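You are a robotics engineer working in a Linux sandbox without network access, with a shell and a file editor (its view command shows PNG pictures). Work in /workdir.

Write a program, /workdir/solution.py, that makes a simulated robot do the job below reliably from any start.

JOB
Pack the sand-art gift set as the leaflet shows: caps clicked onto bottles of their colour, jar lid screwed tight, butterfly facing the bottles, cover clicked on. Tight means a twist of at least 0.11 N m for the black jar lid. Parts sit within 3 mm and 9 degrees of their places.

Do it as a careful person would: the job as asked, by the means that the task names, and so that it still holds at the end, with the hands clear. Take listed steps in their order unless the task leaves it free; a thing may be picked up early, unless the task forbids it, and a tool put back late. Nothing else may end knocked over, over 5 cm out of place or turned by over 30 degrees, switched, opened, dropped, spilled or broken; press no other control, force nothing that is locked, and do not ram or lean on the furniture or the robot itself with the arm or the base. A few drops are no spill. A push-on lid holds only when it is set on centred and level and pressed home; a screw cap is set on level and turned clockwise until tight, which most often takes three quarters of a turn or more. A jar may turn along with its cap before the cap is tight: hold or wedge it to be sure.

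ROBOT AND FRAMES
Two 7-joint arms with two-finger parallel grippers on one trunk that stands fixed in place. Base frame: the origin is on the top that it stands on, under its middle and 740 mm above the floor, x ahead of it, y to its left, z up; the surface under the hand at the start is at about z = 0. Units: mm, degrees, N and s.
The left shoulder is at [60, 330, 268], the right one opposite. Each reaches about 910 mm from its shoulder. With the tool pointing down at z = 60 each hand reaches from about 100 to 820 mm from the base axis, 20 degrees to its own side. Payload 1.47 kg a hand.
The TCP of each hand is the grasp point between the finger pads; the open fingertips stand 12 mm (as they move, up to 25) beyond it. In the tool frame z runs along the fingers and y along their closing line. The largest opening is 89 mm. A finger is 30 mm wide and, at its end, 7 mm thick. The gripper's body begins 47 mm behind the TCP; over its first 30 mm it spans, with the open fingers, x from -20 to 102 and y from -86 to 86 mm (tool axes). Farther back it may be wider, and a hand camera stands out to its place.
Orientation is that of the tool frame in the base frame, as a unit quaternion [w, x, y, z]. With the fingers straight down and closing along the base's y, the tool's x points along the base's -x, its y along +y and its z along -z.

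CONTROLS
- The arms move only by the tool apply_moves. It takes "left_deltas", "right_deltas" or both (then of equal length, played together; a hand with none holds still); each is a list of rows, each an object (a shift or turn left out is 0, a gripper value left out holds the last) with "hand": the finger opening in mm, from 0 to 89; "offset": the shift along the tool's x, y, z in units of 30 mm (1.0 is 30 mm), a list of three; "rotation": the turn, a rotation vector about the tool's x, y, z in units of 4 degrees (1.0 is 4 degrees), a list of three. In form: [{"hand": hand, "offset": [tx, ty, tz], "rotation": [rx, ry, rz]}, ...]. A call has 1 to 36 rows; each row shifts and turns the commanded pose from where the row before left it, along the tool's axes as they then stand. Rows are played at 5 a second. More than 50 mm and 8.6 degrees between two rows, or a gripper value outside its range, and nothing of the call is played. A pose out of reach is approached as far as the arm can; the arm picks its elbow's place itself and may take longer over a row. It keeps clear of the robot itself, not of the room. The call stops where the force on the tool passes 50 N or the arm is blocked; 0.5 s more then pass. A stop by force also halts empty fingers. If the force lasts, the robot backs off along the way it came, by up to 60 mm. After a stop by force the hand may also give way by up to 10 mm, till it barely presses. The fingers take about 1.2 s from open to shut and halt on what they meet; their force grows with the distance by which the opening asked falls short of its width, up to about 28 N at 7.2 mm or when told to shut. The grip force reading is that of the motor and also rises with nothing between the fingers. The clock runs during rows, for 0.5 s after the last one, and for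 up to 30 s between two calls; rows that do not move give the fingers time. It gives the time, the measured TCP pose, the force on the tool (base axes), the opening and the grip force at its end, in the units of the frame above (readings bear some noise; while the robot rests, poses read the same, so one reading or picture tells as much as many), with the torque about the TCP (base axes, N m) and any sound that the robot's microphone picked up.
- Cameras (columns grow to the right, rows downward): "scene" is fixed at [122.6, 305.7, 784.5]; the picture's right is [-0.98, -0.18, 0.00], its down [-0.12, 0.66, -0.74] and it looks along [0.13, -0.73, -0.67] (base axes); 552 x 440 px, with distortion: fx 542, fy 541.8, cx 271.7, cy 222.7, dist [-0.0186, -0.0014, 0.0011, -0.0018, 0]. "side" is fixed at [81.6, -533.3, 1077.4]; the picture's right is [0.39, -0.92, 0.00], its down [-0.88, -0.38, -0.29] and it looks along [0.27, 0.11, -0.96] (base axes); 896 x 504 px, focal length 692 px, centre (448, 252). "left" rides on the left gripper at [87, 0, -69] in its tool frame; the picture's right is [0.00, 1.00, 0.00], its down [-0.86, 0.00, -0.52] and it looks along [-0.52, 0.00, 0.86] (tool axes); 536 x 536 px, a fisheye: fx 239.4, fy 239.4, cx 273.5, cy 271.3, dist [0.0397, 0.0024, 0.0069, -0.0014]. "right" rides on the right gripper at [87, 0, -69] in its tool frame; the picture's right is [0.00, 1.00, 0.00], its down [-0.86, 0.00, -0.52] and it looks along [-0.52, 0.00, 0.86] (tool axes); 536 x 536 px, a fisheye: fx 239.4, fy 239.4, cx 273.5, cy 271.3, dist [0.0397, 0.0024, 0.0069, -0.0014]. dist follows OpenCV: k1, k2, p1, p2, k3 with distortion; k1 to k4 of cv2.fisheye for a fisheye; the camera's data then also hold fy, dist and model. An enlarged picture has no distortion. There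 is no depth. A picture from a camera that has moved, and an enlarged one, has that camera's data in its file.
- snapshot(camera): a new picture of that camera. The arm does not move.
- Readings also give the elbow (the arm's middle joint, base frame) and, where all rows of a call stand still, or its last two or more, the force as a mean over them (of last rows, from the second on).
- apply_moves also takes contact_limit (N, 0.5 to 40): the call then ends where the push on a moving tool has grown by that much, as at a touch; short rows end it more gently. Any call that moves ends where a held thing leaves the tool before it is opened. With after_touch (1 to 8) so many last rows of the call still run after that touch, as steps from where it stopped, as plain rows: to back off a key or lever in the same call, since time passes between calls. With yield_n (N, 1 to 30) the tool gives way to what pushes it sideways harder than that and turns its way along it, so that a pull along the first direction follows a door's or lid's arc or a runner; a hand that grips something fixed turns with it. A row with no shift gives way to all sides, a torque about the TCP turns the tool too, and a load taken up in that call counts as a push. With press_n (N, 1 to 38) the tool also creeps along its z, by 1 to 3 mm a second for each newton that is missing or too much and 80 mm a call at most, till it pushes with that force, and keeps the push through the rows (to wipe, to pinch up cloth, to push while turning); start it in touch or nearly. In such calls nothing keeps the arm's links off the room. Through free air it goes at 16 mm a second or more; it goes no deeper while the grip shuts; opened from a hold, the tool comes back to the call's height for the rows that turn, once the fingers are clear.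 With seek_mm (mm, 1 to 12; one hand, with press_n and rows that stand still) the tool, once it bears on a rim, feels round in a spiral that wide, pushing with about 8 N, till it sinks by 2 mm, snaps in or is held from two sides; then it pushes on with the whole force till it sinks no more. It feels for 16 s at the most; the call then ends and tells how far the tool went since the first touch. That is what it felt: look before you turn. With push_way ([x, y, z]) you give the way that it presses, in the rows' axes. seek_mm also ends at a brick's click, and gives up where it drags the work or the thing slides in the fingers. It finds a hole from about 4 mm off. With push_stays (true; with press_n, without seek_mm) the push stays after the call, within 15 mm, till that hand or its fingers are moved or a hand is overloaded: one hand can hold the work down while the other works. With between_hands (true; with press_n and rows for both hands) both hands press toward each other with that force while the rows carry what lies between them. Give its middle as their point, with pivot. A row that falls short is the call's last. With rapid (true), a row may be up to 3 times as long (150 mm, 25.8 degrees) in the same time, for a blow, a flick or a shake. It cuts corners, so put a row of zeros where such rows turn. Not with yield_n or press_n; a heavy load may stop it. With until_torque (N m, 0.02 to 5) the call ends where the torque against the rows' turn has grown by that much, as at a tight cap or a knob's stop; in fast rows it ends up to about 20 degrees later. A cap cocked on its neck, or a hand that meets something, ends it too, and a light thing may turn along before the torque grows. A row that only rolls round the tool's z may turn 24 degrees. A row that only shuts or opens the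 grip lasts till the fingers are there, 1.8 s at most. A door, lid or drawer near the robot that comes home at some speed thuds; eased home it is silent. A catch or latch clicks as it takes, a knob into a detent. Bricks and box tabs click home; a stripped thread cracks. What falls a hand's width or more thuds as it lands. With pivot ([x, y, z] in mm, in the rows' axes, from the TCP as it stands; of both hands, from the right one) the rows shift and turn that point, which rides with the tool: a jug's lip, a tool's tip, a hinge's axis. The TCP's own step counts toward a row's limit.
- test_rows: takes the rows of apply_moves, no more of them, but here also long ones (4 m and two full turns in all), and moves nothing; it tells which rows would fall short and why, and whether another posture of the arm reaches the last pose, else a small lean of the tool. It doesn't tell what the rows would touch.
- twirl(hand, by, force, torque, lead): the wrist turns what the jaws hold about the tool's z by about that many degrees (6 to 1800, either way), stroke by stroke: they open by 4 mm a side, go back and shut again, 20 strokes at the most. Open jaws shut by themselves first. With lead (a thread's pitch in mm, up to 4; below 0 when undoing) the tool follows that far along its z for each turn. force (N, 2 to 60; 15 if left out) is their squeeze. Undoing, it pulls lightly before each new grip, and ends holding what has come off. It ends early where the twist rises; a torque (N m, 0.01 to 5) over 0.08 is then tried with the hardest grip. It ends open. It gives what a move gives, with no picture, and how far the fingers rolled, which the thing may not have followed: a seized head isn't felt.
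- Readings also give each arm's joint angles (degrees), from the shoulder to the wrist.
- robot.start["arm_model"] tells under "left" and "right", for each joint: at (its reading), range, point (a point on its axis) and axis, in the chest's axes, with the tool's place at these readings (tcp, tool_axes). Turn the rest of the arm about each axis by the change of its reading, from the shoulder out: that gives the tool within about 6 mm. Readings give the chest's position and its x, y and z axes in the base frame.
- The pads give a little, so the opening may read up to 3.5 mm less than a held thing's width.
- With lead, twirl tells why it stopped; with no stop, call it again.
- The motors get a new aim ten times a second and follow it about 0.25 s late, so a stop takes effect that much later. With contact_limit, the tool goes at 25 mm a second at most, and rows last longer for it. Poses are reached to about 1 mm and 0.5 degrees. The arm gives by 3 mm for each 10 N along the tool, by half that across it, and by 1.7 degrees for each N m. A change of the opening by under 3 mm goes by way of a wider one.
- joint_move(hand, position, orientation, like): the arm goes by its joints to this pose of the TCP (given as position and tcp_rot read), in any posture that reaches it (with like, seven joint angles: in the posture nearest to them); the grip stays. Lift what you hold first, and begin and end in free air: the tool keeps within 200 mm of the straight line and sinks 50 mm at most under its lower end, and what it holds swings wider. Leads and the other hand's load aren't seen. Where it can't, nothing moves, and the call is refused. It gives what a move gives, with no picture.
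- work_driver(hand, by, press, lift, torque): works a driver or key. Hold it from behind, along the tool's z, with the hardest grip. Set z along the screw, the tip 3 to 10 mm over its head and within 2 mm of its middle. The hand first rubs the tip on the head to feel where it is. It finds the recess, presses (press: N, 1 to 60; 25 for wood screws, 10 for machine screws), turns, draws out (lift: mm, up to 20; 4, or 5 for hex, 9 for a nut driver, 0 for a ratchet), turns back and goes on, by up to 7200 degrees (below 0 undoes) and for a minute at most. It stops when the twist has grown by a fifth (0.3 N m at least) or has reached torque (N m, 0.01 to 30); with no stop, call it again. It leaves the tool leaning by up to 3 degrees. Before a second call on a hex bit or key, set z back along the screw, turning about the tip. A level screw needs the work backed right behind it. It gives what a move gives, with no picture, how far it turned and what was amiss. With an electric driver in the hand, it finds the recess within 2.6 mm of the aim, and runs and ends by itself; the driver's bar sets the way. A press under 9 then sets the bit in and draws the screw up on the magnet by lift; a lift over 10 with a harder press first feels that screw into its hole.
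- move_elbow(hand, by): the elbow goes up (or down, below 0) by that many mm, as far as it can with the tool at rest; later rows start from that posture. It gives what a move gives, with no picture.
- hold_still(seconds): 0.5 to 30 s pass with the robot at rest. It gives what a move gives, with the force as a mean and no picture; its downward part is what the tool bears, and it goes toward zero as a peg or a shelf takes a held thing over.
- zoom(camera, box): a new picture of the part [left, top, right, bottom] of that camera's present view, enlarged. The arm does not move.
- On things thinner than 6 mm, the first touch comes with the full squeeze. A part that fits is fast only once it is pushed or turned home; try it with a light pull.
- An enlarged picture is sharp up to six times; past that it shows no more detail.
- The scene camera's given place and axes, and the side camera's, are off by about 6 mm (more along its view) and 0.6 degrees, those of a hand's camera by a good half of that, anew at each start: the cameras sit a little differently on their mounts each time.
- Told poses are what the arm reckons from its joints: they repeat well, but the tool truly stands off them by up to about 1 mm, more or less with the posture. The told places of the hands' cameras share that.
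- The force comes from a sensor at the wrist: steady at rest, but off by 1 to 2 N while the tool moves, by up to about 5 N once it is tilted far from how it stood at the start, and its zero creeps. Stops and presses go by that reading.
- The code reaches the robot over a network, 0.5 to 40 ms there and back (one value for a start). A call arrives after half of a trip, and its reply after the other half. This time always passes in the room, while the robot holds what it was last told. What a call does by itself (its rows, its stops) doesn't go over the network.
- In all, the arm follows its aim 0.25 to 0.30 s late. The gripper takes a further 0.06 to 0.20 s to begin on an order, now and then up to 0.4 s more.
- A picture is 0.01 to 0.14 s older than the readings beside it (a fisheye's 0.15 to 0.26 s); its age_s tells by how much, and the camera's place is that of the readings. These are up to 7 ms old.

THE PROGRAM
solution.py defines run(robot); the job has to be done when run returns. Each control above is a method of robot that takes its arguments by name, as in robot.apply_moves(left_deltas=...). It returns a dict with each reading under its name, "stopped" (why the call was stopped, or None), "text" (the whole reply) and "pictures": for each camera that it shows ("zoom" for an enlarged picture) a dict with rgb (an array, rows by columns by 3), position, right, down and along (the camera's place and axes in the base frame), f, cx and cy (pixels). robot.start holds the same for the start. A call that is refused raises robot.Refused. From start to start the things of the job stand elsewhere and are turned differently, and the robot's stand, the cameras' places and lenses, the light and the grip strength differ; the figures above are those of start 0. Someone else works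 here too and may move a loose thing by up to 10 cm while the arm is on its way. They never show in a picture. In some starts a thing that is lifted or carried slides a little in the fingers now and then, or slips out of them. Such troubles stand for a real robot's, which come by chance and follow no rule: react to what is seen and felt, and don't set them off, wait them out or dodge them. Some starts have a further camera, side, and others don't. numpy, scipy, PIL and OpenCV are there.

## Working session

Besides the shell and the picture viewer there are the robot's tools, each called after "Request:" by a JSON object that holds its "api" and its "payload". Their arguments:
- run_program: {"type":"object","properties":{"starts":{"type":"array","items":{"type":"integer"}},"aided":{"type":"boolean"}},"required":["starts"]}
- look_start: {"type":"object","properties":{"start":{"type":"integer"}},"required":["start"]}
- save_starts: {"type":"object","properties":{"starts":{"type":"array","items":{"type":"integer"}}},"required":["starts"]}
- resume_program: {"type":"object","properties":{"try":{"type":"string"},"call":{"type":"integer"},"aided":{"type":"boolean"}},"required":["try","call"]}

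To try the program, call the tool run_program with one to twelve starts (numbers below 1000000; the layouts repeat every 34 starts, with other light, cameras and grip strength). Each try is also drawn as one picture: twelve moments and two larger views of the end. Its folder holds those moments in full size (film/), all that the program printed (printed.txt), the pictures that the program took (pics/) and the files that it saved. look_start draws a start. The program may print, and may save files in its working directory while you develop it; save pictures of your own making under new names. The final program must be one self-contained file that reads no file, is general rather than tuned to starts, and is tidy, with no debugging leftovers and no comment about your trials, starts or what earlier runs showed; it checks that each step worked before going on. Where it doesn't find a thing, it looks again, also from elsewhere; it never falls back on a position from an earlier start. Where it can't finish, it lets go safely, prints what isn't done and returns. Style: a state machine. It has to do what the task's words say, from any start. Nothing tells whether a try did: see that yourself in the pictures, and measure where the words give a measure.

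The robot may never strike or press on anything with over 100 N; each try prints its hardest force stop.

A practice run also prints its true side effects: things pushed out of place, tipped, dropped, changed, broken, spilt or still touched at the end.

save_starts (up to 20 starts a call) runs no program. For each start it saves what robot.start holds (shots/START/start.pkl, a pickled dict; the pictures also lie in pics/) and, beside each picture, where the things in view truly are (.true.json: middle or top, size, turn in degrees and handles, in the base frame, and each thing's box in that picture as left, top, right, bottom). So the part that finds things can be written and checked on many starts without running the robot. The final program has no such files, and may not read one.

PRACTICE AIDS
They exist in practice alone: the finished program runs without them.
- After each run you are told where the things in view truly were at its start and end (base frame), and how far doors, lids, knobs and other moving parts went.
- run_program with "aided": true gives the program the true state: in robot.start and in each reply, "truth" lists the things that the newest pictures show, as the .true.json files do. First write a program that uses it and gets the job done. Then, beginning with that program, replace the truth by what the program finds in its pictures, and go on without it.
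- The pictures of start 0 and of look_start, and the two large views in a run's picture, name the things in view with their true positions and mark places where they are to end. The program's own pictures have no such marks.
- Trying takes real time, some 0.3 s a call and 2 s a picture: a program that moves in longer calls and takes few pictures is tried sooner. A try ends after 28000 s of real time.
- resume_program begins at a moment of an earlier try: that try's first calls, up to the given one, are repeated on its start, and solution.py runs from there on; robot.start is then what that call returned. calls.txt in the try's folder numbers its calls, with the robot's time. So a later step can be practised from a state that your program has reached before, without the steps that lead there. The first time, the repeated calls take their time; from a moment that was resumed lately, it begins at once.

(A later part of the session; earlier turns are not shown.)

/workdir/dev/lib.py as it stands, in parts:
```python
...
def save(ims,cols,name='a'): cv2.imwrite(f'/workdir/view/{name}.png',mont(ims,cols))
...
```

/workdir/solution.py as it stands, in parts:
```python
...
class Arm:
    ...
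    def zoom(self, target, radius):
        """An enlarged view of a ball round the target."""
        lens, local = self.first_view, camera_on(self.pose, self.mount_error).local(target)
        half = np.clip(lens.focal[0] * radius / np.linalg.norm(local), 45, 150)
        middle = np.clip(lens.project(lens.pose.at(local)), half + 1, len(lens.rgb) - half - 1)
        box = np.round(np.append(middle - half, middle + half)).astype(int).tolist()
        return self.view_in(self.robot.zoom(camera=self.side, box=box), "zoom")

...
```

Request:
{"api": "run_program", "payload": {"starts": [1012,1013,1014,1015,1016,1017,1018,1019,1020,1021,1022,1034]}}

```text
start 1012: the program ran to its end; ended at 978 s after 728 calls; force stops 0; side effects: none; picture: runs/051_start1012/film.png
truly, at the start (base frame, mm): red sand bottle middle [269.0, -554.0, 39.0], turned -11.0 degrees; yellow sand bottle middle [375.0, -500.0, 39.0], turned -175.0 degrees; green sand bottle middle [422.0, -414.0, 39.0], turned 129.0 degrees; blue sand bottle middle [471.0, -420.0, 39.0], turned -90.0 degrees; pink sand bottle middle [440.0, -554.0, 39.0], turned 0.0 degrees; glitter jar middle [383.0, -561.0, 33.0], turned -132.0 degrees; orange funnel middle [232.0, -173.0, 34.0], turned 158.0 degrees; stick tube middle [166.0, -521.0, 34.0], turned 62.0 degrees; teal brush middle [271.0, -275.0, 47.0], turned -90.0 degrees; butterfly card pack middle [271.0, -5.0, 51.0], turned -90.0 degrees; red nozzle cap middle [225.0, -439.0, 25.0], turned 92.0 degrees; yellow nozzle cap middle [362.0, -450.0, 25.0], turned 5.0 degrees; green nozzle cap middle [253.0, -317.0, 25.0], turned -148.0 degrees; blue nozzle cap middle [374.0, -395.0, 25.0], turned -97.0 degrees; pink nozzle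 cap middle [174.0, -367.0, 13.0], turned -86.0 degrees; black jar lid middle [264.0, -382.0, 18.0], turned -3.0 degrees
truly, at the end (base frame, mm): red sand bottle middle [437.0, -186.0, 45.0], turned -53.0 degrees; yellow sand bottle middle [438.0, -225.0, 45.0], turned -91.0 degrees; green sand bottle middle [438.0, -263.0, 45.0], turned -169.0 degrees; blue sand bottle middle [438.0, -301.0, 45.0], turned -8.0 degrees; pink sand bottle middle [438.0, -340.0, 45.0], turned -138.0 degrees; glitter jar middle [378.0, -192.0, 39.0], turned 120.0 degrees; orange funnel middle [377.0, -253.0, 42.0], turned -154.0 degrees; stick tube middle [377.0, -301.0, 52.0], turned 143.0 degrees; teal brush middle [377.0, -342.0, 53.0], turned -149.0 degrees; butterfly card pack middle [474.0, -262.0, 57.0], turned -90.0 degrees; red nozzle cap middle [437.0, -186.0, 75.0], turned -143.0 degrees; yellow nozzle cap middle [438.0, -225.0, 75.0], turned 108.0 degrees; green nozzle cap middle [438.0, -263.0, 75.0], turned -19.0 degrees; blue nozzle cap middle [438.0, -301.0, 75.0], turned 87.0 degrees; pink nozzle cap middle [438.0, -340.0, 75.0], turned -151.0 degrees; black jar lid middle [378.0, -192.0, 58.0], turned -163.0 degrees
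The gift set is packed.

start 1013: the program ran to its end; ended at 1091 s after 816 calls; force stops 0; side effects: none; picture: runs/051_start1013/film.png
truly, at the start (base frame, mm): red sand bottle middle [383.0, -480.0, 39.0], turned -48.0 degrees; yellow sand bottle middle [382.0, -371.0, 39.0], turned -82.0 degrees; green sand bottle middle [186.0, -274.0, 27.0], turned 149.0 degrees; blue sand bottle middle [441.0, -498.0, 39.0], turned -65.0 degrees; pink sand bottle middle [276.0, -327.0, 39.0], turned 150.0 degrees; glitter jar middle [305.0, -434.0, 33.0], turned -91.0 degrees; orange funnel middle [221.0, -175.0, 34.0], turned 75.0 degrees; stick tube middle [196.0, -10.0, 34.0], turned 106.0 degrees; teal brush middle [271.0, -225.0, 47.0], turned -90.0 degrees; butterfly card pack middle [271.0, 45.0, 51.0], turned -90.0 degrees; red nozzle cap middle [501.0, -360.0, 25.0], turned -35.0 degrees; yellow nozzle cap middle [285.0, -280.0, 25.0], turned -5.0 degrees; green nozzle cap middle [171.0, -477.0, 9.0], turned -57.0 degrees; blue nozzle cap middle [275.0, -529.0, 25.0], turned 119.0 degrees; pink nozzle cap middle [547.0, -438.0, 13.0], turned 81.0 degrees; black jar lid middle [325.0, -512.0, 18.0], turned -173.0 degrees
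truly, at the end (base frame, mm): red sand bottle middle [437.0, -136.0, 45.0], turned -134.0 degrees; yellow sand bottle middle [436.0, -175.0, 45.0], turned 32.0 degrees; green sand bottle middle [437.0, -212.0, 45.0], turned -137.0 degrees; blue sand bottle middle [436.0, -251.0, 45.0], turned -84.0 degrees; pink sand bottle middle [437.0, -288.0, 45.0], turned -133.0 degrees; glitter jar middle [378.0, -141.0, 39.0], turned -56.0 degrees; orange funnel middle [377.0, -203.0, 42.0], turned 103.0 degrees; stick tube middle [377.0, -250.0, 52.0], turned 155.0 degrees; teal brush middle [378.0, -291.0, 53.0], turned -46.0 degrees; butterfly card pack middle [473.0, -212.0, 57.0], turned -90.0 degrees; red nozzle cap middle [437.0, -136.0, 75.0], turned 117.0 degrees; yellow nozzle cap middle [436.0, -175.0, 75.0], turned 118.0 degrees; green nozzle cap middle [437.0, -212.0, 75.0], turned -81.0 degrees; blue nozzle cap middle [436.0, -251.0, 75.0], turned 131.0 degrees; pink nozzle cap middle [437.0, -288.0, 75.0], turned 56.0 degrees; black jar lid middle [378.0, -141.0, 58.0], turned -113.0 degrees
The gift set is packed.

start 1014: the program ran to its end; ended at 1440 s after 1070 calls; force stops 0; side effects: none; picture: runs/051_start1014/film.png
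truly, at the start (base frame, mm): red sand bottle middle [313.0, -450.0, 39.0], turned -85.0 degrees; yellow sand bottle middle [163.0, -339.0, 14.0], turned 90.0 degrees; green sand bottle middle [426.0, -523.0, 39.0], turned 105.0 degrees; blue sand bottle middle [488.0, -509.0, 39.0], turned 132.0 degrees; pink sand bottle middle [540.0, -469.0, 27.0], turned 132.0 degrees; glitter jar middle [316.0, -396.0, 33.0], turned 77.0 degrees; orange funnel middle [293.0, -292.0, 34.0], turned -3.0 degrees; stick tube middle [306.0, 0.0, 46.0], turned 163.0 degrees; teal brush middle [271.0, -225.0, 47.0], turned -90.0 degrees; butterfly card pack middle [271.0, 45.0, 51.0], turned -90.0 degrees; red nozzle cap middle [467.0, -431.0, 25.0], turned -130.0 degrees; yellow nozzle cap middle [186.0, -58.0, 11.0], turned -92.0 degrees; green nozzle cap middle [387.0, -368.0, 25.0], turned -64.0 degrees; blue nozzle cap middle [168.0, -265.0, 9.0], turned 103.0 degrees; pink nozzle cap middle [162.0, -391.0, 13.0], turned -98.0 degrees; black jar lid middle [383.0, -446.0, 18.0], turned 64.0 degrees
truly, at the end (base frame, mm): red sand bottle middle [437.0, -136.0, 45.0], turned -100.0 degrees; yellow sand bottle middle [437.0, -175.0, 45.0], turned 41.0 degrees; green sand bottle middle [437.0, -213.0, 45.0], turned -70.0 degrees; blue sand bottle middle [437.0, -252.0, 45.0], turned 130.0 degrees; pink sand bottle middle [437.0, -289.0, 45.0], turned 116.0 degrees; glitter jar middle [378.0, -142.0, 39.0], turned 81.0 degrees; orange funnel middle [377.0, -204.0, 42.0], turned 42.0 degrees; stick tube middle [376.0, -252.0, 52.0], turned -132.0 degrees; teal brush middle [377.0, -292.0, 53.0], turned -34.0 degrees; butterfly card pack middle [473.0, -212.0, 57.0], turned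 -90.0 degrees; red nozzle cap middle [437.0, -136.0, 75.0], turned -12.0 degrees; yellow nozzle cap middle [437.0, -175.0, 75.0], turned 97.0 degrees; green nozzle cap middle [437.0, -213.0, 75.0], turned 29.0 degrees; blue nozzle cap middle [437.0, -252.0, 75.0], turned 133.0 degrees; pink nozzle cap middle [437.0, -289.0, 75.0], turned 19.0 degrees; black jar lid middle [378.0, -142.0, 58.0], turned -110.0 degrees
The yellow bottle has slid in the fingers.
SET_DOWN, yellow bottle: something is in the way
CARRY, pink cap: the arm was stopped on its way (stopped (right hand): the held thing left the tool; the commanded pose is now the measured one)
CARRY, cover: the arm was stopped on its way (stopped (right hand): the held thing left the tool; the commanded pose is now the measured one)
The gift set is packed.

start 1015: the program ran to its end; ended at 1071 s after 777 calls; force stops 0; side effects: none; picture: runs/051_start1015/film.png
truly, at the start (base frame, mm): red sand bottle middle [220.0, -506.0, 39.0], turned -60.0 degrees; yellow sand bottle middle [278.0, -465.0, 39.0], turned 55.0 degrees; green sand bottle middle [164.0, -479.0, 27.0], turned -151.0 degrees; blue sand bottle middle [237.0, -290.0, 39.0], turned -140.0 degrees; pink sand bottle middle [457.0, -377.0, 39.0], turned 10.0 degrees; glitter jar middle [387.0, -478.0, 33.0], turned -119.0 degrees; orange funnel middle [207.0, -192.0, 34.0], turned -145.0 degrees; stick tube middle [312.0, 9.0, 46.0], turned 163.0 degrees; teal brush middle [271.0, -225.0, 47.0], turned -90.0 degrees; butterfly card pack middle [271.0, 45.0, 51.0], turned -90.0 degrees; red nozzle cap middle [567.0, -457.0, 13.0], turned -167.0 degrees; yellow nozzle cap middle [183.0, -353.0, 13.0], turned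 -121.0 degrees; green nozzle cap middle [192.0, -420.0, 13.0], turned -23.0 degrees; blue nozzle cap middle [446.0, -489.0, 25.0], turned 156.0 degrees; pink nozzle cap middle [302.0, -181.0, 25.0], turned 149.0 degrees; black jar lid middle [173.0, -294.0, 6.0], turned -41.0 degrees
truly, at the end (base frame, mm): red sand bottle middle [438.0, -136.0, 45.0], turned -154.0 degrees; yellow sand bottle middle [438.0, -175.0, 45.0], turned 142.0 degrees; green sand bottle middle [437.0, -211.0, 45.0], turned -101.0 degrees; blue sand bottle middle [438.0, -251.0, 45.0], turned -59.0 degrees; pink sand bottle middle [437.0, -288.0, 45.0], turned 82.0 degrees; glitter jar middle [378.0, -142.0, 39.0], turned -147.0 degrees; orange funnel middle [378.0, -202.0, 42.0], turned -138.0 degrees; stick tube middle [377.0, -250.0, 52.0], turned -145.0 degrees; teal brush middle [377.0, -291.0, 53.0], turned -51.0 degrees; butterfly card pack middle [473.0, -213.0, 57.0], turned -90.0 degrees; red nozzle cap middle [438.0, -136.0, 75.0], turned 91.0 degrees; yellow nozzle cap middle [438.0, -175.0, 75.0], turned -25.0 degrees; green nozzle cap middle [437.0, -211.0, 75.0], turned 86.0 degrees; blue nozzle cap middle [438.0, -251.0, 75.0], turned -173.0 degrees; pink nozzle cap middle [437.0, -288.0, 75.0], turned 90.0 degrees; black jar lid middle [378.0, -142.0, 58.0], turned 112.0 degrees
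The gift set is packed.

start 1016: the program ran to its end; ended at 970 s after 744 calls; force stops 0; side effects: none; picture: runs/051_start1016/film.png
truly, at the start (base frame, mm): red sand bottle middle [279.0, -228.0, 39.0], turned -129.0 degrees; yellow sand bottle middle [548.0, -475.0, 27.0], turned 45.0 degrees; green sand bottle middle [317.0, -475.0, 39.0], turned -90.0 degrees; blue sand bottle middle [182.0, -258.0, 27.0], turned 133.0 degrees; pink sand bottle middle [270.0, -387.0, 39.0], turned -54.0 degrees; glitter jar middle [538.0, -405.0, 21.0], turned -150.0 degrees; orange funnel middle [216.0, -3.0, 34.0], turned 94.0 degrees; stick tube middle [196.0, -77.0, 34.0], turned -20.0 degrees; teal brush middle [271.0, -175.0, 47.0], turned -90.0 degrees; butterfly card pack middle [271.0, 95.0, 51.0], turned -90.0 degrees; red nozzle cap middle [366.0, -411.0, 25.0], turned 80.0 degrees; yellow nozzle cap middle [261.0, -274.0, 25.0], turned 17.0 degrees; green nozzle cap middle [450.0, -461.0, 25.0], turned 131.0 degrees; blue nozzle cap middle [366.0, -344.0, 25.0], turned 91.0 degrees; pink nozzle cap middle [226.0, -196.0, 25.0], turned 163.0 degrees; black jar lid middle [202.0, -407.0, 16.0], turned 41.0 degrees
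truly, at the end (base frame, mm): red sand bottle middle [437.0, -87.0, 45.0], turned -71.0 degrees; yellow sand bottle middle [437.0, -124.0, 45.0], turned 45.0 degrees; green sand bottle middle [436.0, -162.0, 45.0], turned 109.0 degrees; blue sand bottle middle [437.0, -201.0, 45.0], turned -172.0 degrees; pink sand bottle middle [437.0, -239.0, 45.0], turned 32.0 degrees; glitter jar middle [377.0, -92.0, 39.0], turned 143.0 degrees; orange funnel middle [376.0, -153.0, 42.0], turned 90.0 degrees; stick tube middle [377.0, -201.0, 52.0], turned 5.0 degrees; teal brush middle [377.0, -241.0, 53.0], turned -61.0 degrees; butterfly card pack middle [473.0, -162.0, 57.0], turned -90.0 degrees; red nozzle cap middle [437.0, -87.0, 75.0], turned -178.0 degrees; yellow nozzle cap middle [437.0, -124.0, 75.0], turned 101.0 degrees; green nozzle cap middle [437.0, -162.0, 75.0], turned 146.0 degrees; blue nozzle cap middle [437.0, -201.0, 75.0], turned 171.0 degrees; pink nozzle cap middle [437.0, -239.0, 75.0], turned -155.0 degrees; black jar lid middle [377.0, -92.0, 58.0], turned -92.0 degrees
The gift set is packed.

start 1017: the program ran to its end; ended at 982 s after 743 calls; force stops 0; side effects: none; picture: runs/051_start1017/film.png
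truly, at the start (base frame, mm): red sand bottle middle [543.0, -594.0, 27.0], turned -45.0 degrees; yellow sand bottle middle [215.0, -633.0, 39.0], turned -117.0 degrees; green sand bottle middle [216.0, -460.0, 39.0], turned 142.0 degrees; blue sand bottle middle [497.0, -526.0, 39.0], turned -24.0 degrees; pink sand bottle middle [219.0, -561.0, 39.0], turned -67.0 degrees; glitter jar middle [413.0, -470.0, 33.0], turned 64.0 degrees; orange funnel middle [173.0, -155.0, 14.0], turned 95.0 degrees; stick tube middle [163.0, -412.0, 34.0], turned 151.0 degrees; teal brush middle [271.0, -325.0, 47.0], turned -90.0 degrees; butterfly card pack middle [271.0, -55.0, 51.0], turned -90.0 degrees; red nozzle cap middle [321.0, -624.0, 25.0], turned 102.0 degrees; yellow nozzle cap middle [191.0, -325.0, 13.0], turned 35.0 degrees; green nozzle cap middle [316.0, -580.0, 25.0], turned 74.0 degrees; blue nozzle cap middle [210.0, -385.0, 25.0], turned 179.0 degrees; pink nozzle cap middle [290.0, -385.0, 25.0], turned 95.0 degrees; black jar lid middle [383.0, -593.0, 18.0], turned 16.0 degrees
truly, at the end (base frame, mm): red sand bottle middle [437.0, -237.0, 45.0], turned -53.0 degrees; yellow sand bottle middle [437.0, -274.0, 45.0], turned 73.0 degrees; green sand bottle middle [437.0, -313.0, 45.0], turned -94.0 degrees; blue sand bottle middle [437.0, -350.0, 45.0], turned 82.0 degrees; pink sand bottle middle [437.0, -388.0, 45.0], turned -114.0 degrees; glitter jar middle [377.0, -242.0, 39.0], turned 32.0 degrees; orange funnel middle [376.0, -303.0, 42.0], turned 117.0 degrees; stick tube middle [376.0, -351.0, 52.0], turned -95.0 degrees; teal brush middle [377.0, -390.0, 53.0], turned -152.0 degrees; butterfly card pack middle [473.0, -313.0, 57.0],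 turned -90.0 degrees; red nozzle cap middle [437.0, -237.0, 75.0], turned -45.0 degrees; yellow nozzle cap middle [437.0, -274.0, 75.0], turned 145.0 degrees; green nozzle cap middle [437.0, -313.0, 75.0], turned -49.0 degrees; blue nozzle cap middle [437.0, -350.0, 75.0], turned -72.0 degrees; pink nozzle cap middle [437.0, -388.0, 75.0], turned 30.0 degrees; black jar lid middle [377.0, -242.0, 58.0], turned 80.0 degrees
The gift set is packed.

start 1018: the program ran to its end; ended at 1262 s after 915 calls; force stops 0; side effects: none; picture: runs/051_start1018/film.png
truly, at the start (base frame, mm): red sand bottle middle [478.0, -482.0, 39.0], turned 86.0 degrees; yellow sand bottle middle [545.0, -524.0, 14.0], turned 97.0 degrees; green sand bottle middle [353.0, -499.0, 39.0], turned -107.0 degrees; blue sand bottle middle [299.0, -433.0, 39.0], turned 42.0 degrees; pink sand bottle middle [404.0, -373.0, 39.0], turned 154.0 degrees; glitter jar middle [411.0, -484.0, 33.0], turned -65.0 degrees; orange funnel middle [289.0, -133.0, 34.0], turned -97.0 degrees; stick tube middle [185.0, -329.0, 34.0], turned 116.0 degrees; teal brush middle [271.0, -225.0, 47.0], turned -90.0 degrees; butterfly card pack middle [271.0, 45.0, 51.0], turned -90.0 degrees; red nozzle cap middle [305.0, -513.0, 25.0], turned 120.0 degrees; yellow nozzle cap middle [187.0, -401.0, 13.0], turned 107.0 degrees; green nozzle cap middle [169.0, -203.0, 9.0], turned 18.0 degrees; blue nozzle cap middle [220.0, -266.0, 25.0], turned -21.0 degrees; pink nozzle cap middle [220.0, -514.0, 25.0], turned 22.0 degrees; black jar lid middle [247.0, -328.0, 18.0], turned 41.0 degrees
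truly, at the end (base frame, mm): red sand bottle middle [436.0, -136.0, 45.0], turned 21.0 degrees; yellow sand bottle middle [436.0, -174.0, 45.0], turned -18.0 degrees; green sand bottle middle [437.0, -212.0, 45.0], turned -79.0 degrees; blue sand bottle middle [437.0, -250.0, 45.0], turned 122.0 degrees; pink sand bottle middle [437.0, -287.0, 45.0], turned -123.0 degrees; glitter jar middle [378.0, -141.0, 39.0], turned -35.0 degrees; orange funnel middle [377.0, -202.0, 42.0], turned -91.0 degrees; stick tube middle [376.0, -250.0, 52.0], turned 56.0 degrees; teal brush middle [377.0, -290.0, 53.0], turned -40.0 degrees; butterfly card pack middle [473.0, -212.0, 57.0], turned -90.0 degrees; red nozzle cap middle [436.0, -136.0, 75.0], turned -1.0 degrees; yellow nozzle cap middle [436.0, -174.0, 75.0], turned -138.0 degrees; green nozzle cap middle [437.0, -212.0, 75.0], turned -118.0 degrees; blue nozzle cap middle [437.0, -250.0, 75.0], turned 54.0 degrees; pink nozzle cap middle [437.0, -287.0, 75.0], turned 60.0 degrees; black jar lid middle [378.0, -141.0, 58.0], turned -75.0 degrees
INSPECT, yellow bottle: not where it was seen
APPROACH, jar: no longer there
The gift set is packed.

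start 1019: the program ran to its end; ended at 995 s after 762 calls; force stops 0; side effects: none; picture: runs/051_start1019/film.png
truly, at the start (base frame, mm): red sand bottle middle [551.0, -439.0, 27.0], turned 94.0 degrees; yellow sand bottle middle [234.0, -501.0, 39.0], turned -42.0 degrees; green sand bottle middle [228.0, -265.0, 39.0], turned 152.0 degrees; blue sand bottle middle [268.0, -399.0, 39.0], turned -119.0 degrees; pink sand bottle middle [286.0, -275.0, 39.0], turned 143.0 degrees; glitter jar middle [415.0, -526.0, 33.0], turned -124.0 degrees; orange funnel middle [168.0, -111.0, 22.0], turned 72.0 degrees; stick tube middle [224.0, -368.0, 46.0], turned 76.0 degrees; teal brush middle [271.0, -225.0, 47.0], turned -90.0 degrees; butterfly card pack middle [271.0, 45.0, 51.0], turned -90.0 degrees; red nozzle cap middle [372.0, -376.0, 25.0], turned -94.0 degrees; yellow nozzle cap middle [224.0, -136.0, 25.0], turned 133.0 degrees; green nozzle cap middle [548.0, -509.0, 13.0], turned 167.0 degrees; blue nozzle cap middle [208.0, -185.0, 25.0], turned -29.0 degrees; pink nozzle cap middle [263.0, -446.0, 25.0], turned -77.0 degrees; black jar lid middle [201.0, -428.0, 16.0], turned -175.0 degrees
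truly, at the end (base frame, mm): red sand bottle middle [437.0, -136.0, 45.0], turned -99.0 degrees; yellow sand bottle middle [437.0, -174.0, 45.0], turned -180.0 degrees; green sand bottle middle [436.0, -212.0, 45.0], turned -124.0 degrees; blue sand bottle middle [438.0, -250.0, 45.0], turned -79.0 degrees; pink sand bottle middle [438.0, -288.0, 45.0], turned -120.0 degrees; glitter jar middle [377.0, -142.0, 39.0], turned 93.0 degrees; orange funnel middle [376.0, -203.0, 42.0], turned 54.0 degrees; stick tube middle [376.0, -252.0, 52.0], turned 156.0 degrees; teal brush middle [376.0, -291.0, 53.0], turned -44.0 degrees; butterfly card pack middle [473.0, -212.0, 57.0], turned -90.0 degrees; red nozzle cap middle [437.0, -136.0, 75.0], turned 16.0 degrees; yellow nozzle cap middle [437.0, -174.0, 75.0], turned -169.0 degrees; green nozzle cap middle [436.0, -212.0, 75.0], turned 178.0 degrees; blue nozzle cap middle [438.0, -250.0, 75.0], turned 35.0 degrees; pink nozzle cap middle [438.0, -288.0, 75.0], turned 29.0 degrees; black jar lid middle [377.0, -142.0, 58.0], turned 41.0 degrees
The gift set is packed.

start 1020: the program ran to its end; ended at 1182 s after 877 calls; force stops 0; side effects: none; picture: runs/051_start1020/film.png
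truly, at the start (base frame, mm): red sand bottle middle [307.0, -698.0, 39.0], turned -164.0 degrees; yellow sand bottle middle [569.0, -690.0, 14.0], turned -97.0 degrees; green sand bottle middle [306.0, -376.0, 39.0], turned -150.0 degrees; blue sand bottle middle [240.0, -337.0, 39.0], turned 35.0 degrees; pink sand bottle middle [208.0, -686.0, 39.0], turned -4.0 degrees; glitter jar middle [369.0, -585.0, 33.0], turned -105.0 degrees; orange funnel middle [176.0, -535.0, 22.0], turned -72.0 degrees; stick tube middle [229.0, -112.0, 46.0], turned 115.0 degrees; teal brush middle [271.0, -425.0, 47.0], turned -90.0 degrees; butterfly card pack middle [271.0, -155.0, 51.0], turned -90.0 degrees; red nozzle cap middle [300.0, -581.0, 25.0], turned -47.0 degrees; yellow nozzle cap middle [452.0, -719.0, 25.0], turned -41.0 degrees; green nozzle cap middle [445.0, -547.0, 25.0], turned -18.0 degrees; blue nozzle cap middle [162.0, -421.0, 13.0], turned 27.0 degrees; pink nozzle cap middle [286.0, -489.0, 25.0], turned -115.0 degrees; black jar lid middle [379.0, -693.0, 18.0], turned 24.0 degrees
truly, at the end (base frame, mm): red sand bottle middle [438.0, -338.0, 45.0], turned -158.0 degrees; yellow sand bottle middle [437.0, -376.0, 45.0], turned -71.0 degrees; green sand bottle middle [437.0, -414.0, 45.0], turned -175.0 degrees; blue sand bottle middle [436.0, -452.0, 45.0], turned 131.0 degrees; pink sand bottle middle [437.0, -490.0, 45.0], turned -133.0 degrees; glitter jar middle [378.0, -344.0, 39.0], turned -128.0 degrees; orange funnel middle [377.0, -403.0, 42.0], turned -107.0 degrees; stick tube middle [377.0, -452.0, 52.0], turned 28.0 degrees; teal brush middle [377.0, -491.0, 53.0], turned -157.0 degrees; butterfly card pack middle [473.0, -415.0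, 57.0], turned -90.0 degrees; red nozzle cap middle [438.0, -338.0, 75.0], turned -65.0 degrees; yellow nozzle cap middle [437.0, -376.0, 75.0], turned 157.0 degrees; green nozzle cap middle [437.0, -414.0, 75.0], turned -14.0 degrees; blue nozzle cap middle [436.0, -452.0, 75.0], turned -33.0 degrees; pink nozzle cap middle [437.0, -490.0, 75.0], turned 162.0 degrees; black jar lid middle [378.0, -344.0, 58.0], turned 62.0 degrees
TAKE, yellow bottle: it slipped out of the fingers
INSPECT, yellow bottle: the arm was stopped on its way (stopped (right hand): the held thing left the tool; the commanded pose is now the measured one)
The gift set is packed.

start 1021: the program ran to its end; ended at 937 s after 726 calls; force stops 0; side effects: none; picture: runs/051_start1021/film.png
truly, at the start (base frame, mm): red sand bottle middle [468.0, -605.0, 39.0], turned 17.0 degrees; yellow sand bottle middle [217.0, -522.0, 39.0], turned -50.0 degrees; green sand bottle middle [225.0, -296.0, 39.0], turned -34.0 degrees; blue sand bottle middle [186.0, -422.0, 27.0], turned -47.0 degrees; pink sand bottle middle [243.0, -583.0, 39.0], turned -108.0 degrees; glitter jar middle [418.0, -527.0, 33.0], turned -172.0 degrees; orange funnel middle [190.0, -35.0, 22.0], turned -135.0 degrees; stick tube middle [213.0, -194.0, 46.0], turned -107.0 degrees; teal brush middle [271.0, -325.0, 47.0], turned -90.0 degrees; butterfly card pack middle [271.0, -55.0, 51.0], turned -90.0 degrees; red nozzle cap middle [291.0, -389.0, 25.0], turned 10.0 degrees; yellow nozzle cap middle [497.0, -490.0, 25.0], turned -178.0 degrees; green nozzle cap middle [168.0, -501.0, 13.0], turned -87.0 degrees; blue nozzle cap middle [284.0, -503.0, 25.0], turned -54.0 degrees; pink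 nozzle cap middle [177.0, -622.0, 13.0], turned 24.0 degrees; black jar lid middle [153.0, -249.0, 6.0], turned -46.0 degrees
truly, at the end (base frame, mm): red sand bottle middle [437.0, -237.0, 45.0], turned 6.0 degrees; yellow sand bottle middle [438.0, -275.0, 45.0], turned 39.0 degrees; green sand bottle middle [438.0, -313.0, 45.0], turned 30.0 degrees; blue sand bottle middle [437.0, -351.0, 45.0], turned 61.0 degrees; pink sand bottle middle [437.0, -389.0, 45.0], turned -71.0 degrees; glitter jar middle [378.0, -242.0, 39.0], turned 144.0 degrees; orange funnel middle [378.0, -303.0, 42.0], turned -144.0 degrees; stick tube middle [377.0, -352.0, 52.0], turned -59.0 degrees; teal brush middle [377.0, -390.0, 53.0], turned -149.0 degrees; butterfly card pack middle [473.0, -313.0, 57.0], turned -90.0 degrees; red nozzle cap middle [437.0, -237.0, 75.0], turned 101.0 degrees; yellow nozzle cap middle [438.0, -275.0, 75.0], turned -63.0 degrees; green nozzle cap middle [438.0, -313.0, 75.0], turned 48.0 degrees; blue nozzle cap middle [437.0, -351.0, 75.0], turned 52.0 degrees; pink nozzle cap middle [437.0, -389.0, 75.0], turned 41.0 degrees; black jar lid middle [378.0, -242.0, 58.0], turned 5.0 degrees
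The gift set is packed.

start 1022: the program ran to its end; ended at 969 s after 742 calls; force stops 0; side effects: none; picture: runs/051_start1022/film.png
truly, at the start (base frame, mm): red sand bottle middle [533.0, -540.0, 27.0], turned 55.0 degrees; yellow sand bottle middle [540.0, -632.0, 27.0], turned -104.0 degrees; green sand bottle middle [163.0, -518.0, 27.0], turned -130.0 degrees; blue sand bottle middle [310.0, -477.0, 39.0], turned -160.0 degrees; pink sand bottle middle [190.0, -587.0, 27.0], turned -46.0 degrees; glitter jar middle [475.0, -476.0, 33.0], turned 113.0 degrees; orange funnel middle [221.0, -410.0, 34.0], turned 15.0 degrees; stick tube middle [300.0, -209.0, 46.0], turned -156.0 degrees; teal brush middle [271.0, -325.0, 47.0], turned -90.0 degrees; butterfly card pack middle [271.0, -55.0, 51.0], turned -90.0 degrees; red nozzle cap middle [477.0, -623.0, 25.0], turned 78.0 degrees; yellow nozzle cap middle [278.0, -425.0, 25.0], turned 112.0 degrees; green nozzle cap middle [295.0, -373.0, 25.0], turned 4.0 degrees; blue nozzle cap middle [402.0, -498.0, 25.0], turned -166.0 degrees; pink nozzle cap middle [225.0, -298.0, 25.0], turned -87.0 degrees; black jar lid middle [422.0, -575.0, 18.0], turned 56.0 degrees
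truly, at the end (base frame, mm): red sand bottle middle [437.0, -238.0, 45.0], turned -13.0 degrees; yellow sand bottle middle [437.0, -275.0, 45.0], turned 70.0 degrees; green sand bottle middle [437.0, -314.0, 45.0], turned 7.0 degrees; blue sand bottle middle [437.0, -350.0, 45.0], turned -61.0 degrees; pink sand bottle middle [437.0, -389.0, 45.0], turned -157.0 degrees; glitter jar middle [377.0, -243.0, 39.0], turned 77.0 degrees; orange funnel middle [377.0, -303.0, 42.0], turned -32.0 degrees; stick tube middle [377.0, -350.0, 52.0], turned 114.0 degrees; teal brush middle [377.0, -391.0, 53.0], turned -156.0 degrees; butterfly card pack middle [473.0, -313.0, 57.0], turned -90.0 degrees; red nozzle cap middle [437.0, -238.0, 75.0], turned -78.0 degrees; yellow nozzle cap middle [437.0, -275.0, 75.0], turned 163.0 degrees; green nozzle cap middle [437.0, -314.0, 75.0], turned -49.0 degrees; blue nozzle cap middle [437.0, -350.0, 75.0], turned -91.0 degrees; pink nozzle cap middle [437.0, -389.0, 75.0], turned 8.0 degrees; black jar lid middle [377.0, -243.0, 58.0], turned -134.0 degrees
The gift set is packed.

start 1034: the program ran to its end; ended at 1197 s after 883 calls; force stops 0; side effects: none; picture: runs/051_start1034/film.png
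truly, at the start (base frame, mm): red sand bottle middle [358.0, -390.0, 39.0], turned 83.0 degrees; yellow sand bottle middle [398.0, -449.0, 39.0], turned 12.0 degrees; green sand bottle middle [124.0, -516.0, 27.0], turned 108.0 degrees; blue sand bottle middle [124.0, -460.0, 14.0], turned -93.0 degrees; pink sand bottle middle [263.0, -376.0, 39.0], turned 175.0 degrees; glitter jar middle [213.0, -310.0, 33.0], turned 136.0 degrees; orange funnel middle [148.0, -133.0, 22.0], turned -137.0 degrees; stick tube middle [263.0, 104.0, 46.0], turned -9.0 degrees; teal brush middle [221.0, -225.0, 47.0], turned -90.0 degrees; butterfly card pack middle [221.0, 45.0, 51.0], turned -90.0 degrees; red nozzle cap middle [399.0, -385.0, 25.0], turned 7.0 degrees; yellow nozzle cap middle [205.0, -117.0, 25.0], turned 96.0 degrees; green nozzle cap middle [247.0, -177.0, 25.0], turned 38.0 degrees; blue nozzle cap middle [140.0, -274.0, 13.0], turned -70.0 degrees; pink nozzle cap middle [398.0, -524.0, 25.0], turned 8.0 degrees; black jar lid middle [281.0, -500.0, 18.0], turned -90.0 degrees
truly, at the end (base frame, mm): red sand bottle middle [387.0, -136.0, 45.0], turned 97.0 degrees; yellow sand bottle middle [387.0, -174.0, 45.0], turned 87.0 degrees; green sand bottle middle [387.0, -212.0, 45.0], turned 24.0 degrees; blue sand bottle middle [387.0, -252.0, 45.0], turned -161.0 degrees; pink sand bottle middle [387.0, -290.0, 45.0], turned -94.0 degrees; glitter jar middle [326.0, -142.0, 39.0], turned 120.0 degrees; orange funnel middle [326.0, -204.0, 42.0], turned -138.0 degrees; stick tube middle [326.0, -252.0, 52.0], turned 76.0 degrees; teal brush middle [326.0, -291.0, 53.0], turned -60.0 degrees; butterfly card pack middle [423.0, -212.0, 57.0], turned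 -90.0 degrees; red nozzle cap middle [387.0, -136.0, 75.0], turned 76.0 degrees; yellow nozzle cap middle [387.0, -174.0, 75.0], turned 98.0 degrees; green nozzle cap middle [387.0, -212.0, 75.0], turned 15.0 degrees; blue nozzle cap middle [387.0, -252.0, 75.0], turned 43.0 degrees; pink nozzle cap middle [387.0, -290.0, 75.0], turned -124.0 degrees; black jar lid middle [326.0, -142.0, 58.0], turned 31.0 degrees
INSPECT, tube: not where it was seen
The gift set is packed.
```

```bash
cd /workdir; cmp solution.py dev/final_v2.py && cmp solution.py runs/051_start1012/solution.py && echo same; python3 - <<'E'
import glob,os
from PIL import Image, ImageDraw
S=[*range(1012,1023),1034]
W=400
def zooms(s): return sorted(glob.glob(f'runs/051_start{s}/pics/*zoom.png'),key=lambda p:int(os.path.basename(p).split('_')[0]))
sheet=Image.new('RGB',(4*W,3*W))
for i,s in enumerate(S):
    im=Image.open(zooms(s)[-1]).convert('RGB'); im.thumbnail((W,W)); ImageDraw.Draw(im).text((4,4),str(s),fill='yellow')
    sheet.paste(im,((i%4)*W,(i//4)*W))
sheet.save('view/ends.png')
sheet=Image.new('RGB',(4*W,3*300))
for i,s in enumerate(S):
    im=Image.open(sorted(glob.glob(f'runs/051_start{s}/film/*.png'))[-1]).convert('RGB').crop((190,40,520,288)).resize((W,300),Image.LANCZOS); ImageDraw.Draw(im).text((4,4),str(s),fill='yellow')
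    sheet.paste(im,((i%4)*W,(i//4)*300))
sheet.save('view/ends2.png')
E
```

```text
same
```

View /workdir/view/ends.png

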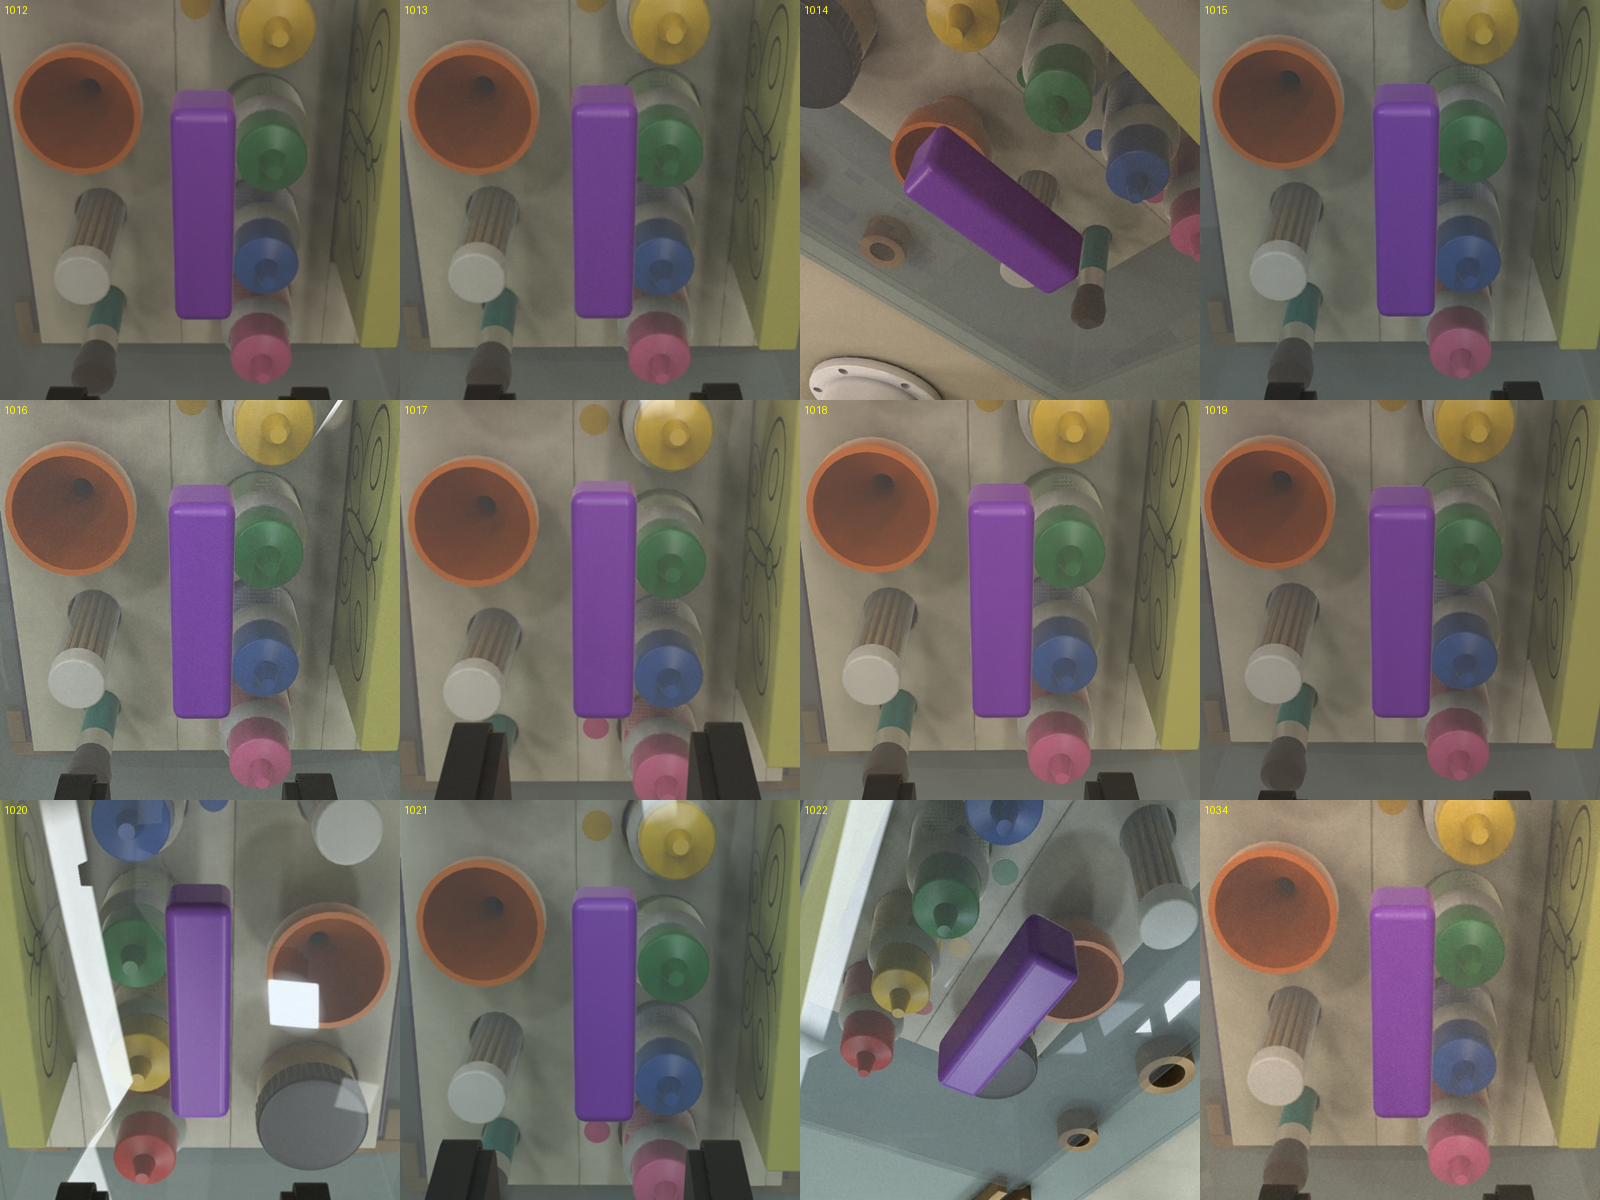

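View /workdir/view/ends2.png

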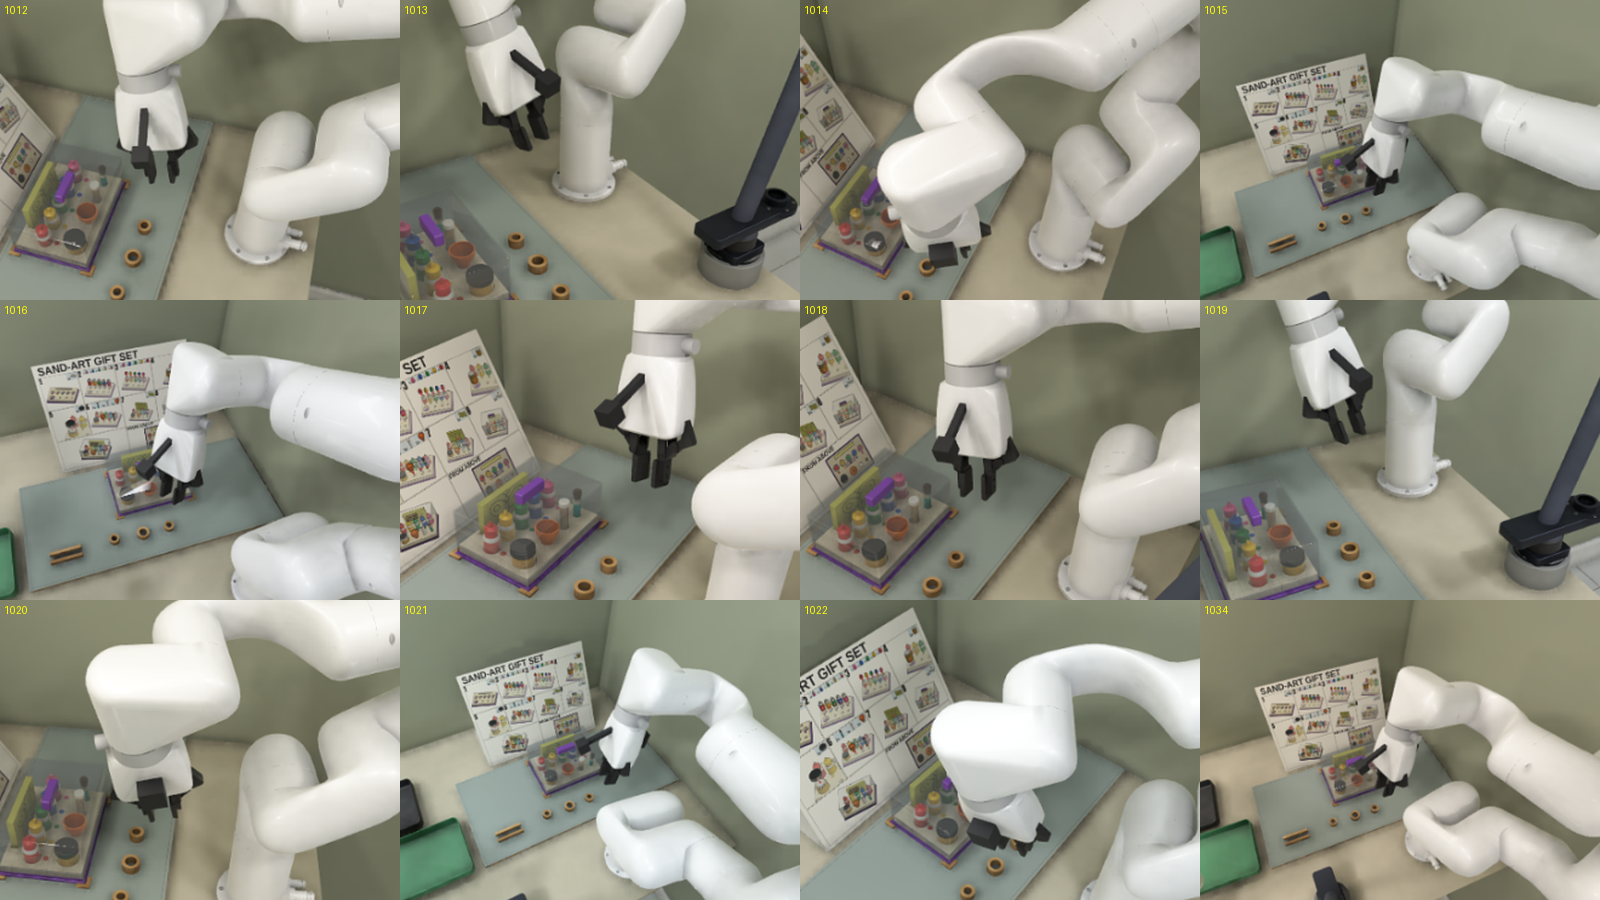

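```bash
cd /workdir; python3 - <<'E'
import glob,os
from PIL import Image, ImageDraw
W=320
def pics(s,pat='*.png'): return sorted(glob.glob(f'runs/051_start{s}/pics/{pat}'),key=lambda p:int(os.path.basename(p).split('_')[0]))
rows=[pics(1014,'*zoom.png')[-15:][::1][:5],pics(1014,'*zoom.png')[-10:-5],pics(1014,'*zoom.png')[-5:],pics(1022,'*zoom.png')[-11:-6]]
sheet=Image.new('RGB',(5*W,4*W))
for r,fs in enumerate(rows):
    for c,f in enumerate(fs):
        im=Image.open(f).convert('RGB'); im.thumbnail((W,W)); ImageDraw.Draw(im).text((4,4),f[14:18]+' '+os.path.basename(f),fill='yellow'); sheet.paste(im,(c*W,r*W))
sheet.save('view/ends.png')
fs=[f for f in pics(1020) if 95<int(os.path.basename(f).split('_')[0])<200][:24]
W=266
sheet=Image.new('RGB',(6*W,4*W))
for i,f in enumerate(fs):
    im=Image.open(f).convert('RGB'); im.thumbnail((W,W)); ImageDraw.Draw(im).text((4,4),os.path.basename(f),fill='yellow'); sheet.paste(im,(i%6*W,i//6*W))
sheet.save('view/ends2.png')
E
```

```text
(no output)
```

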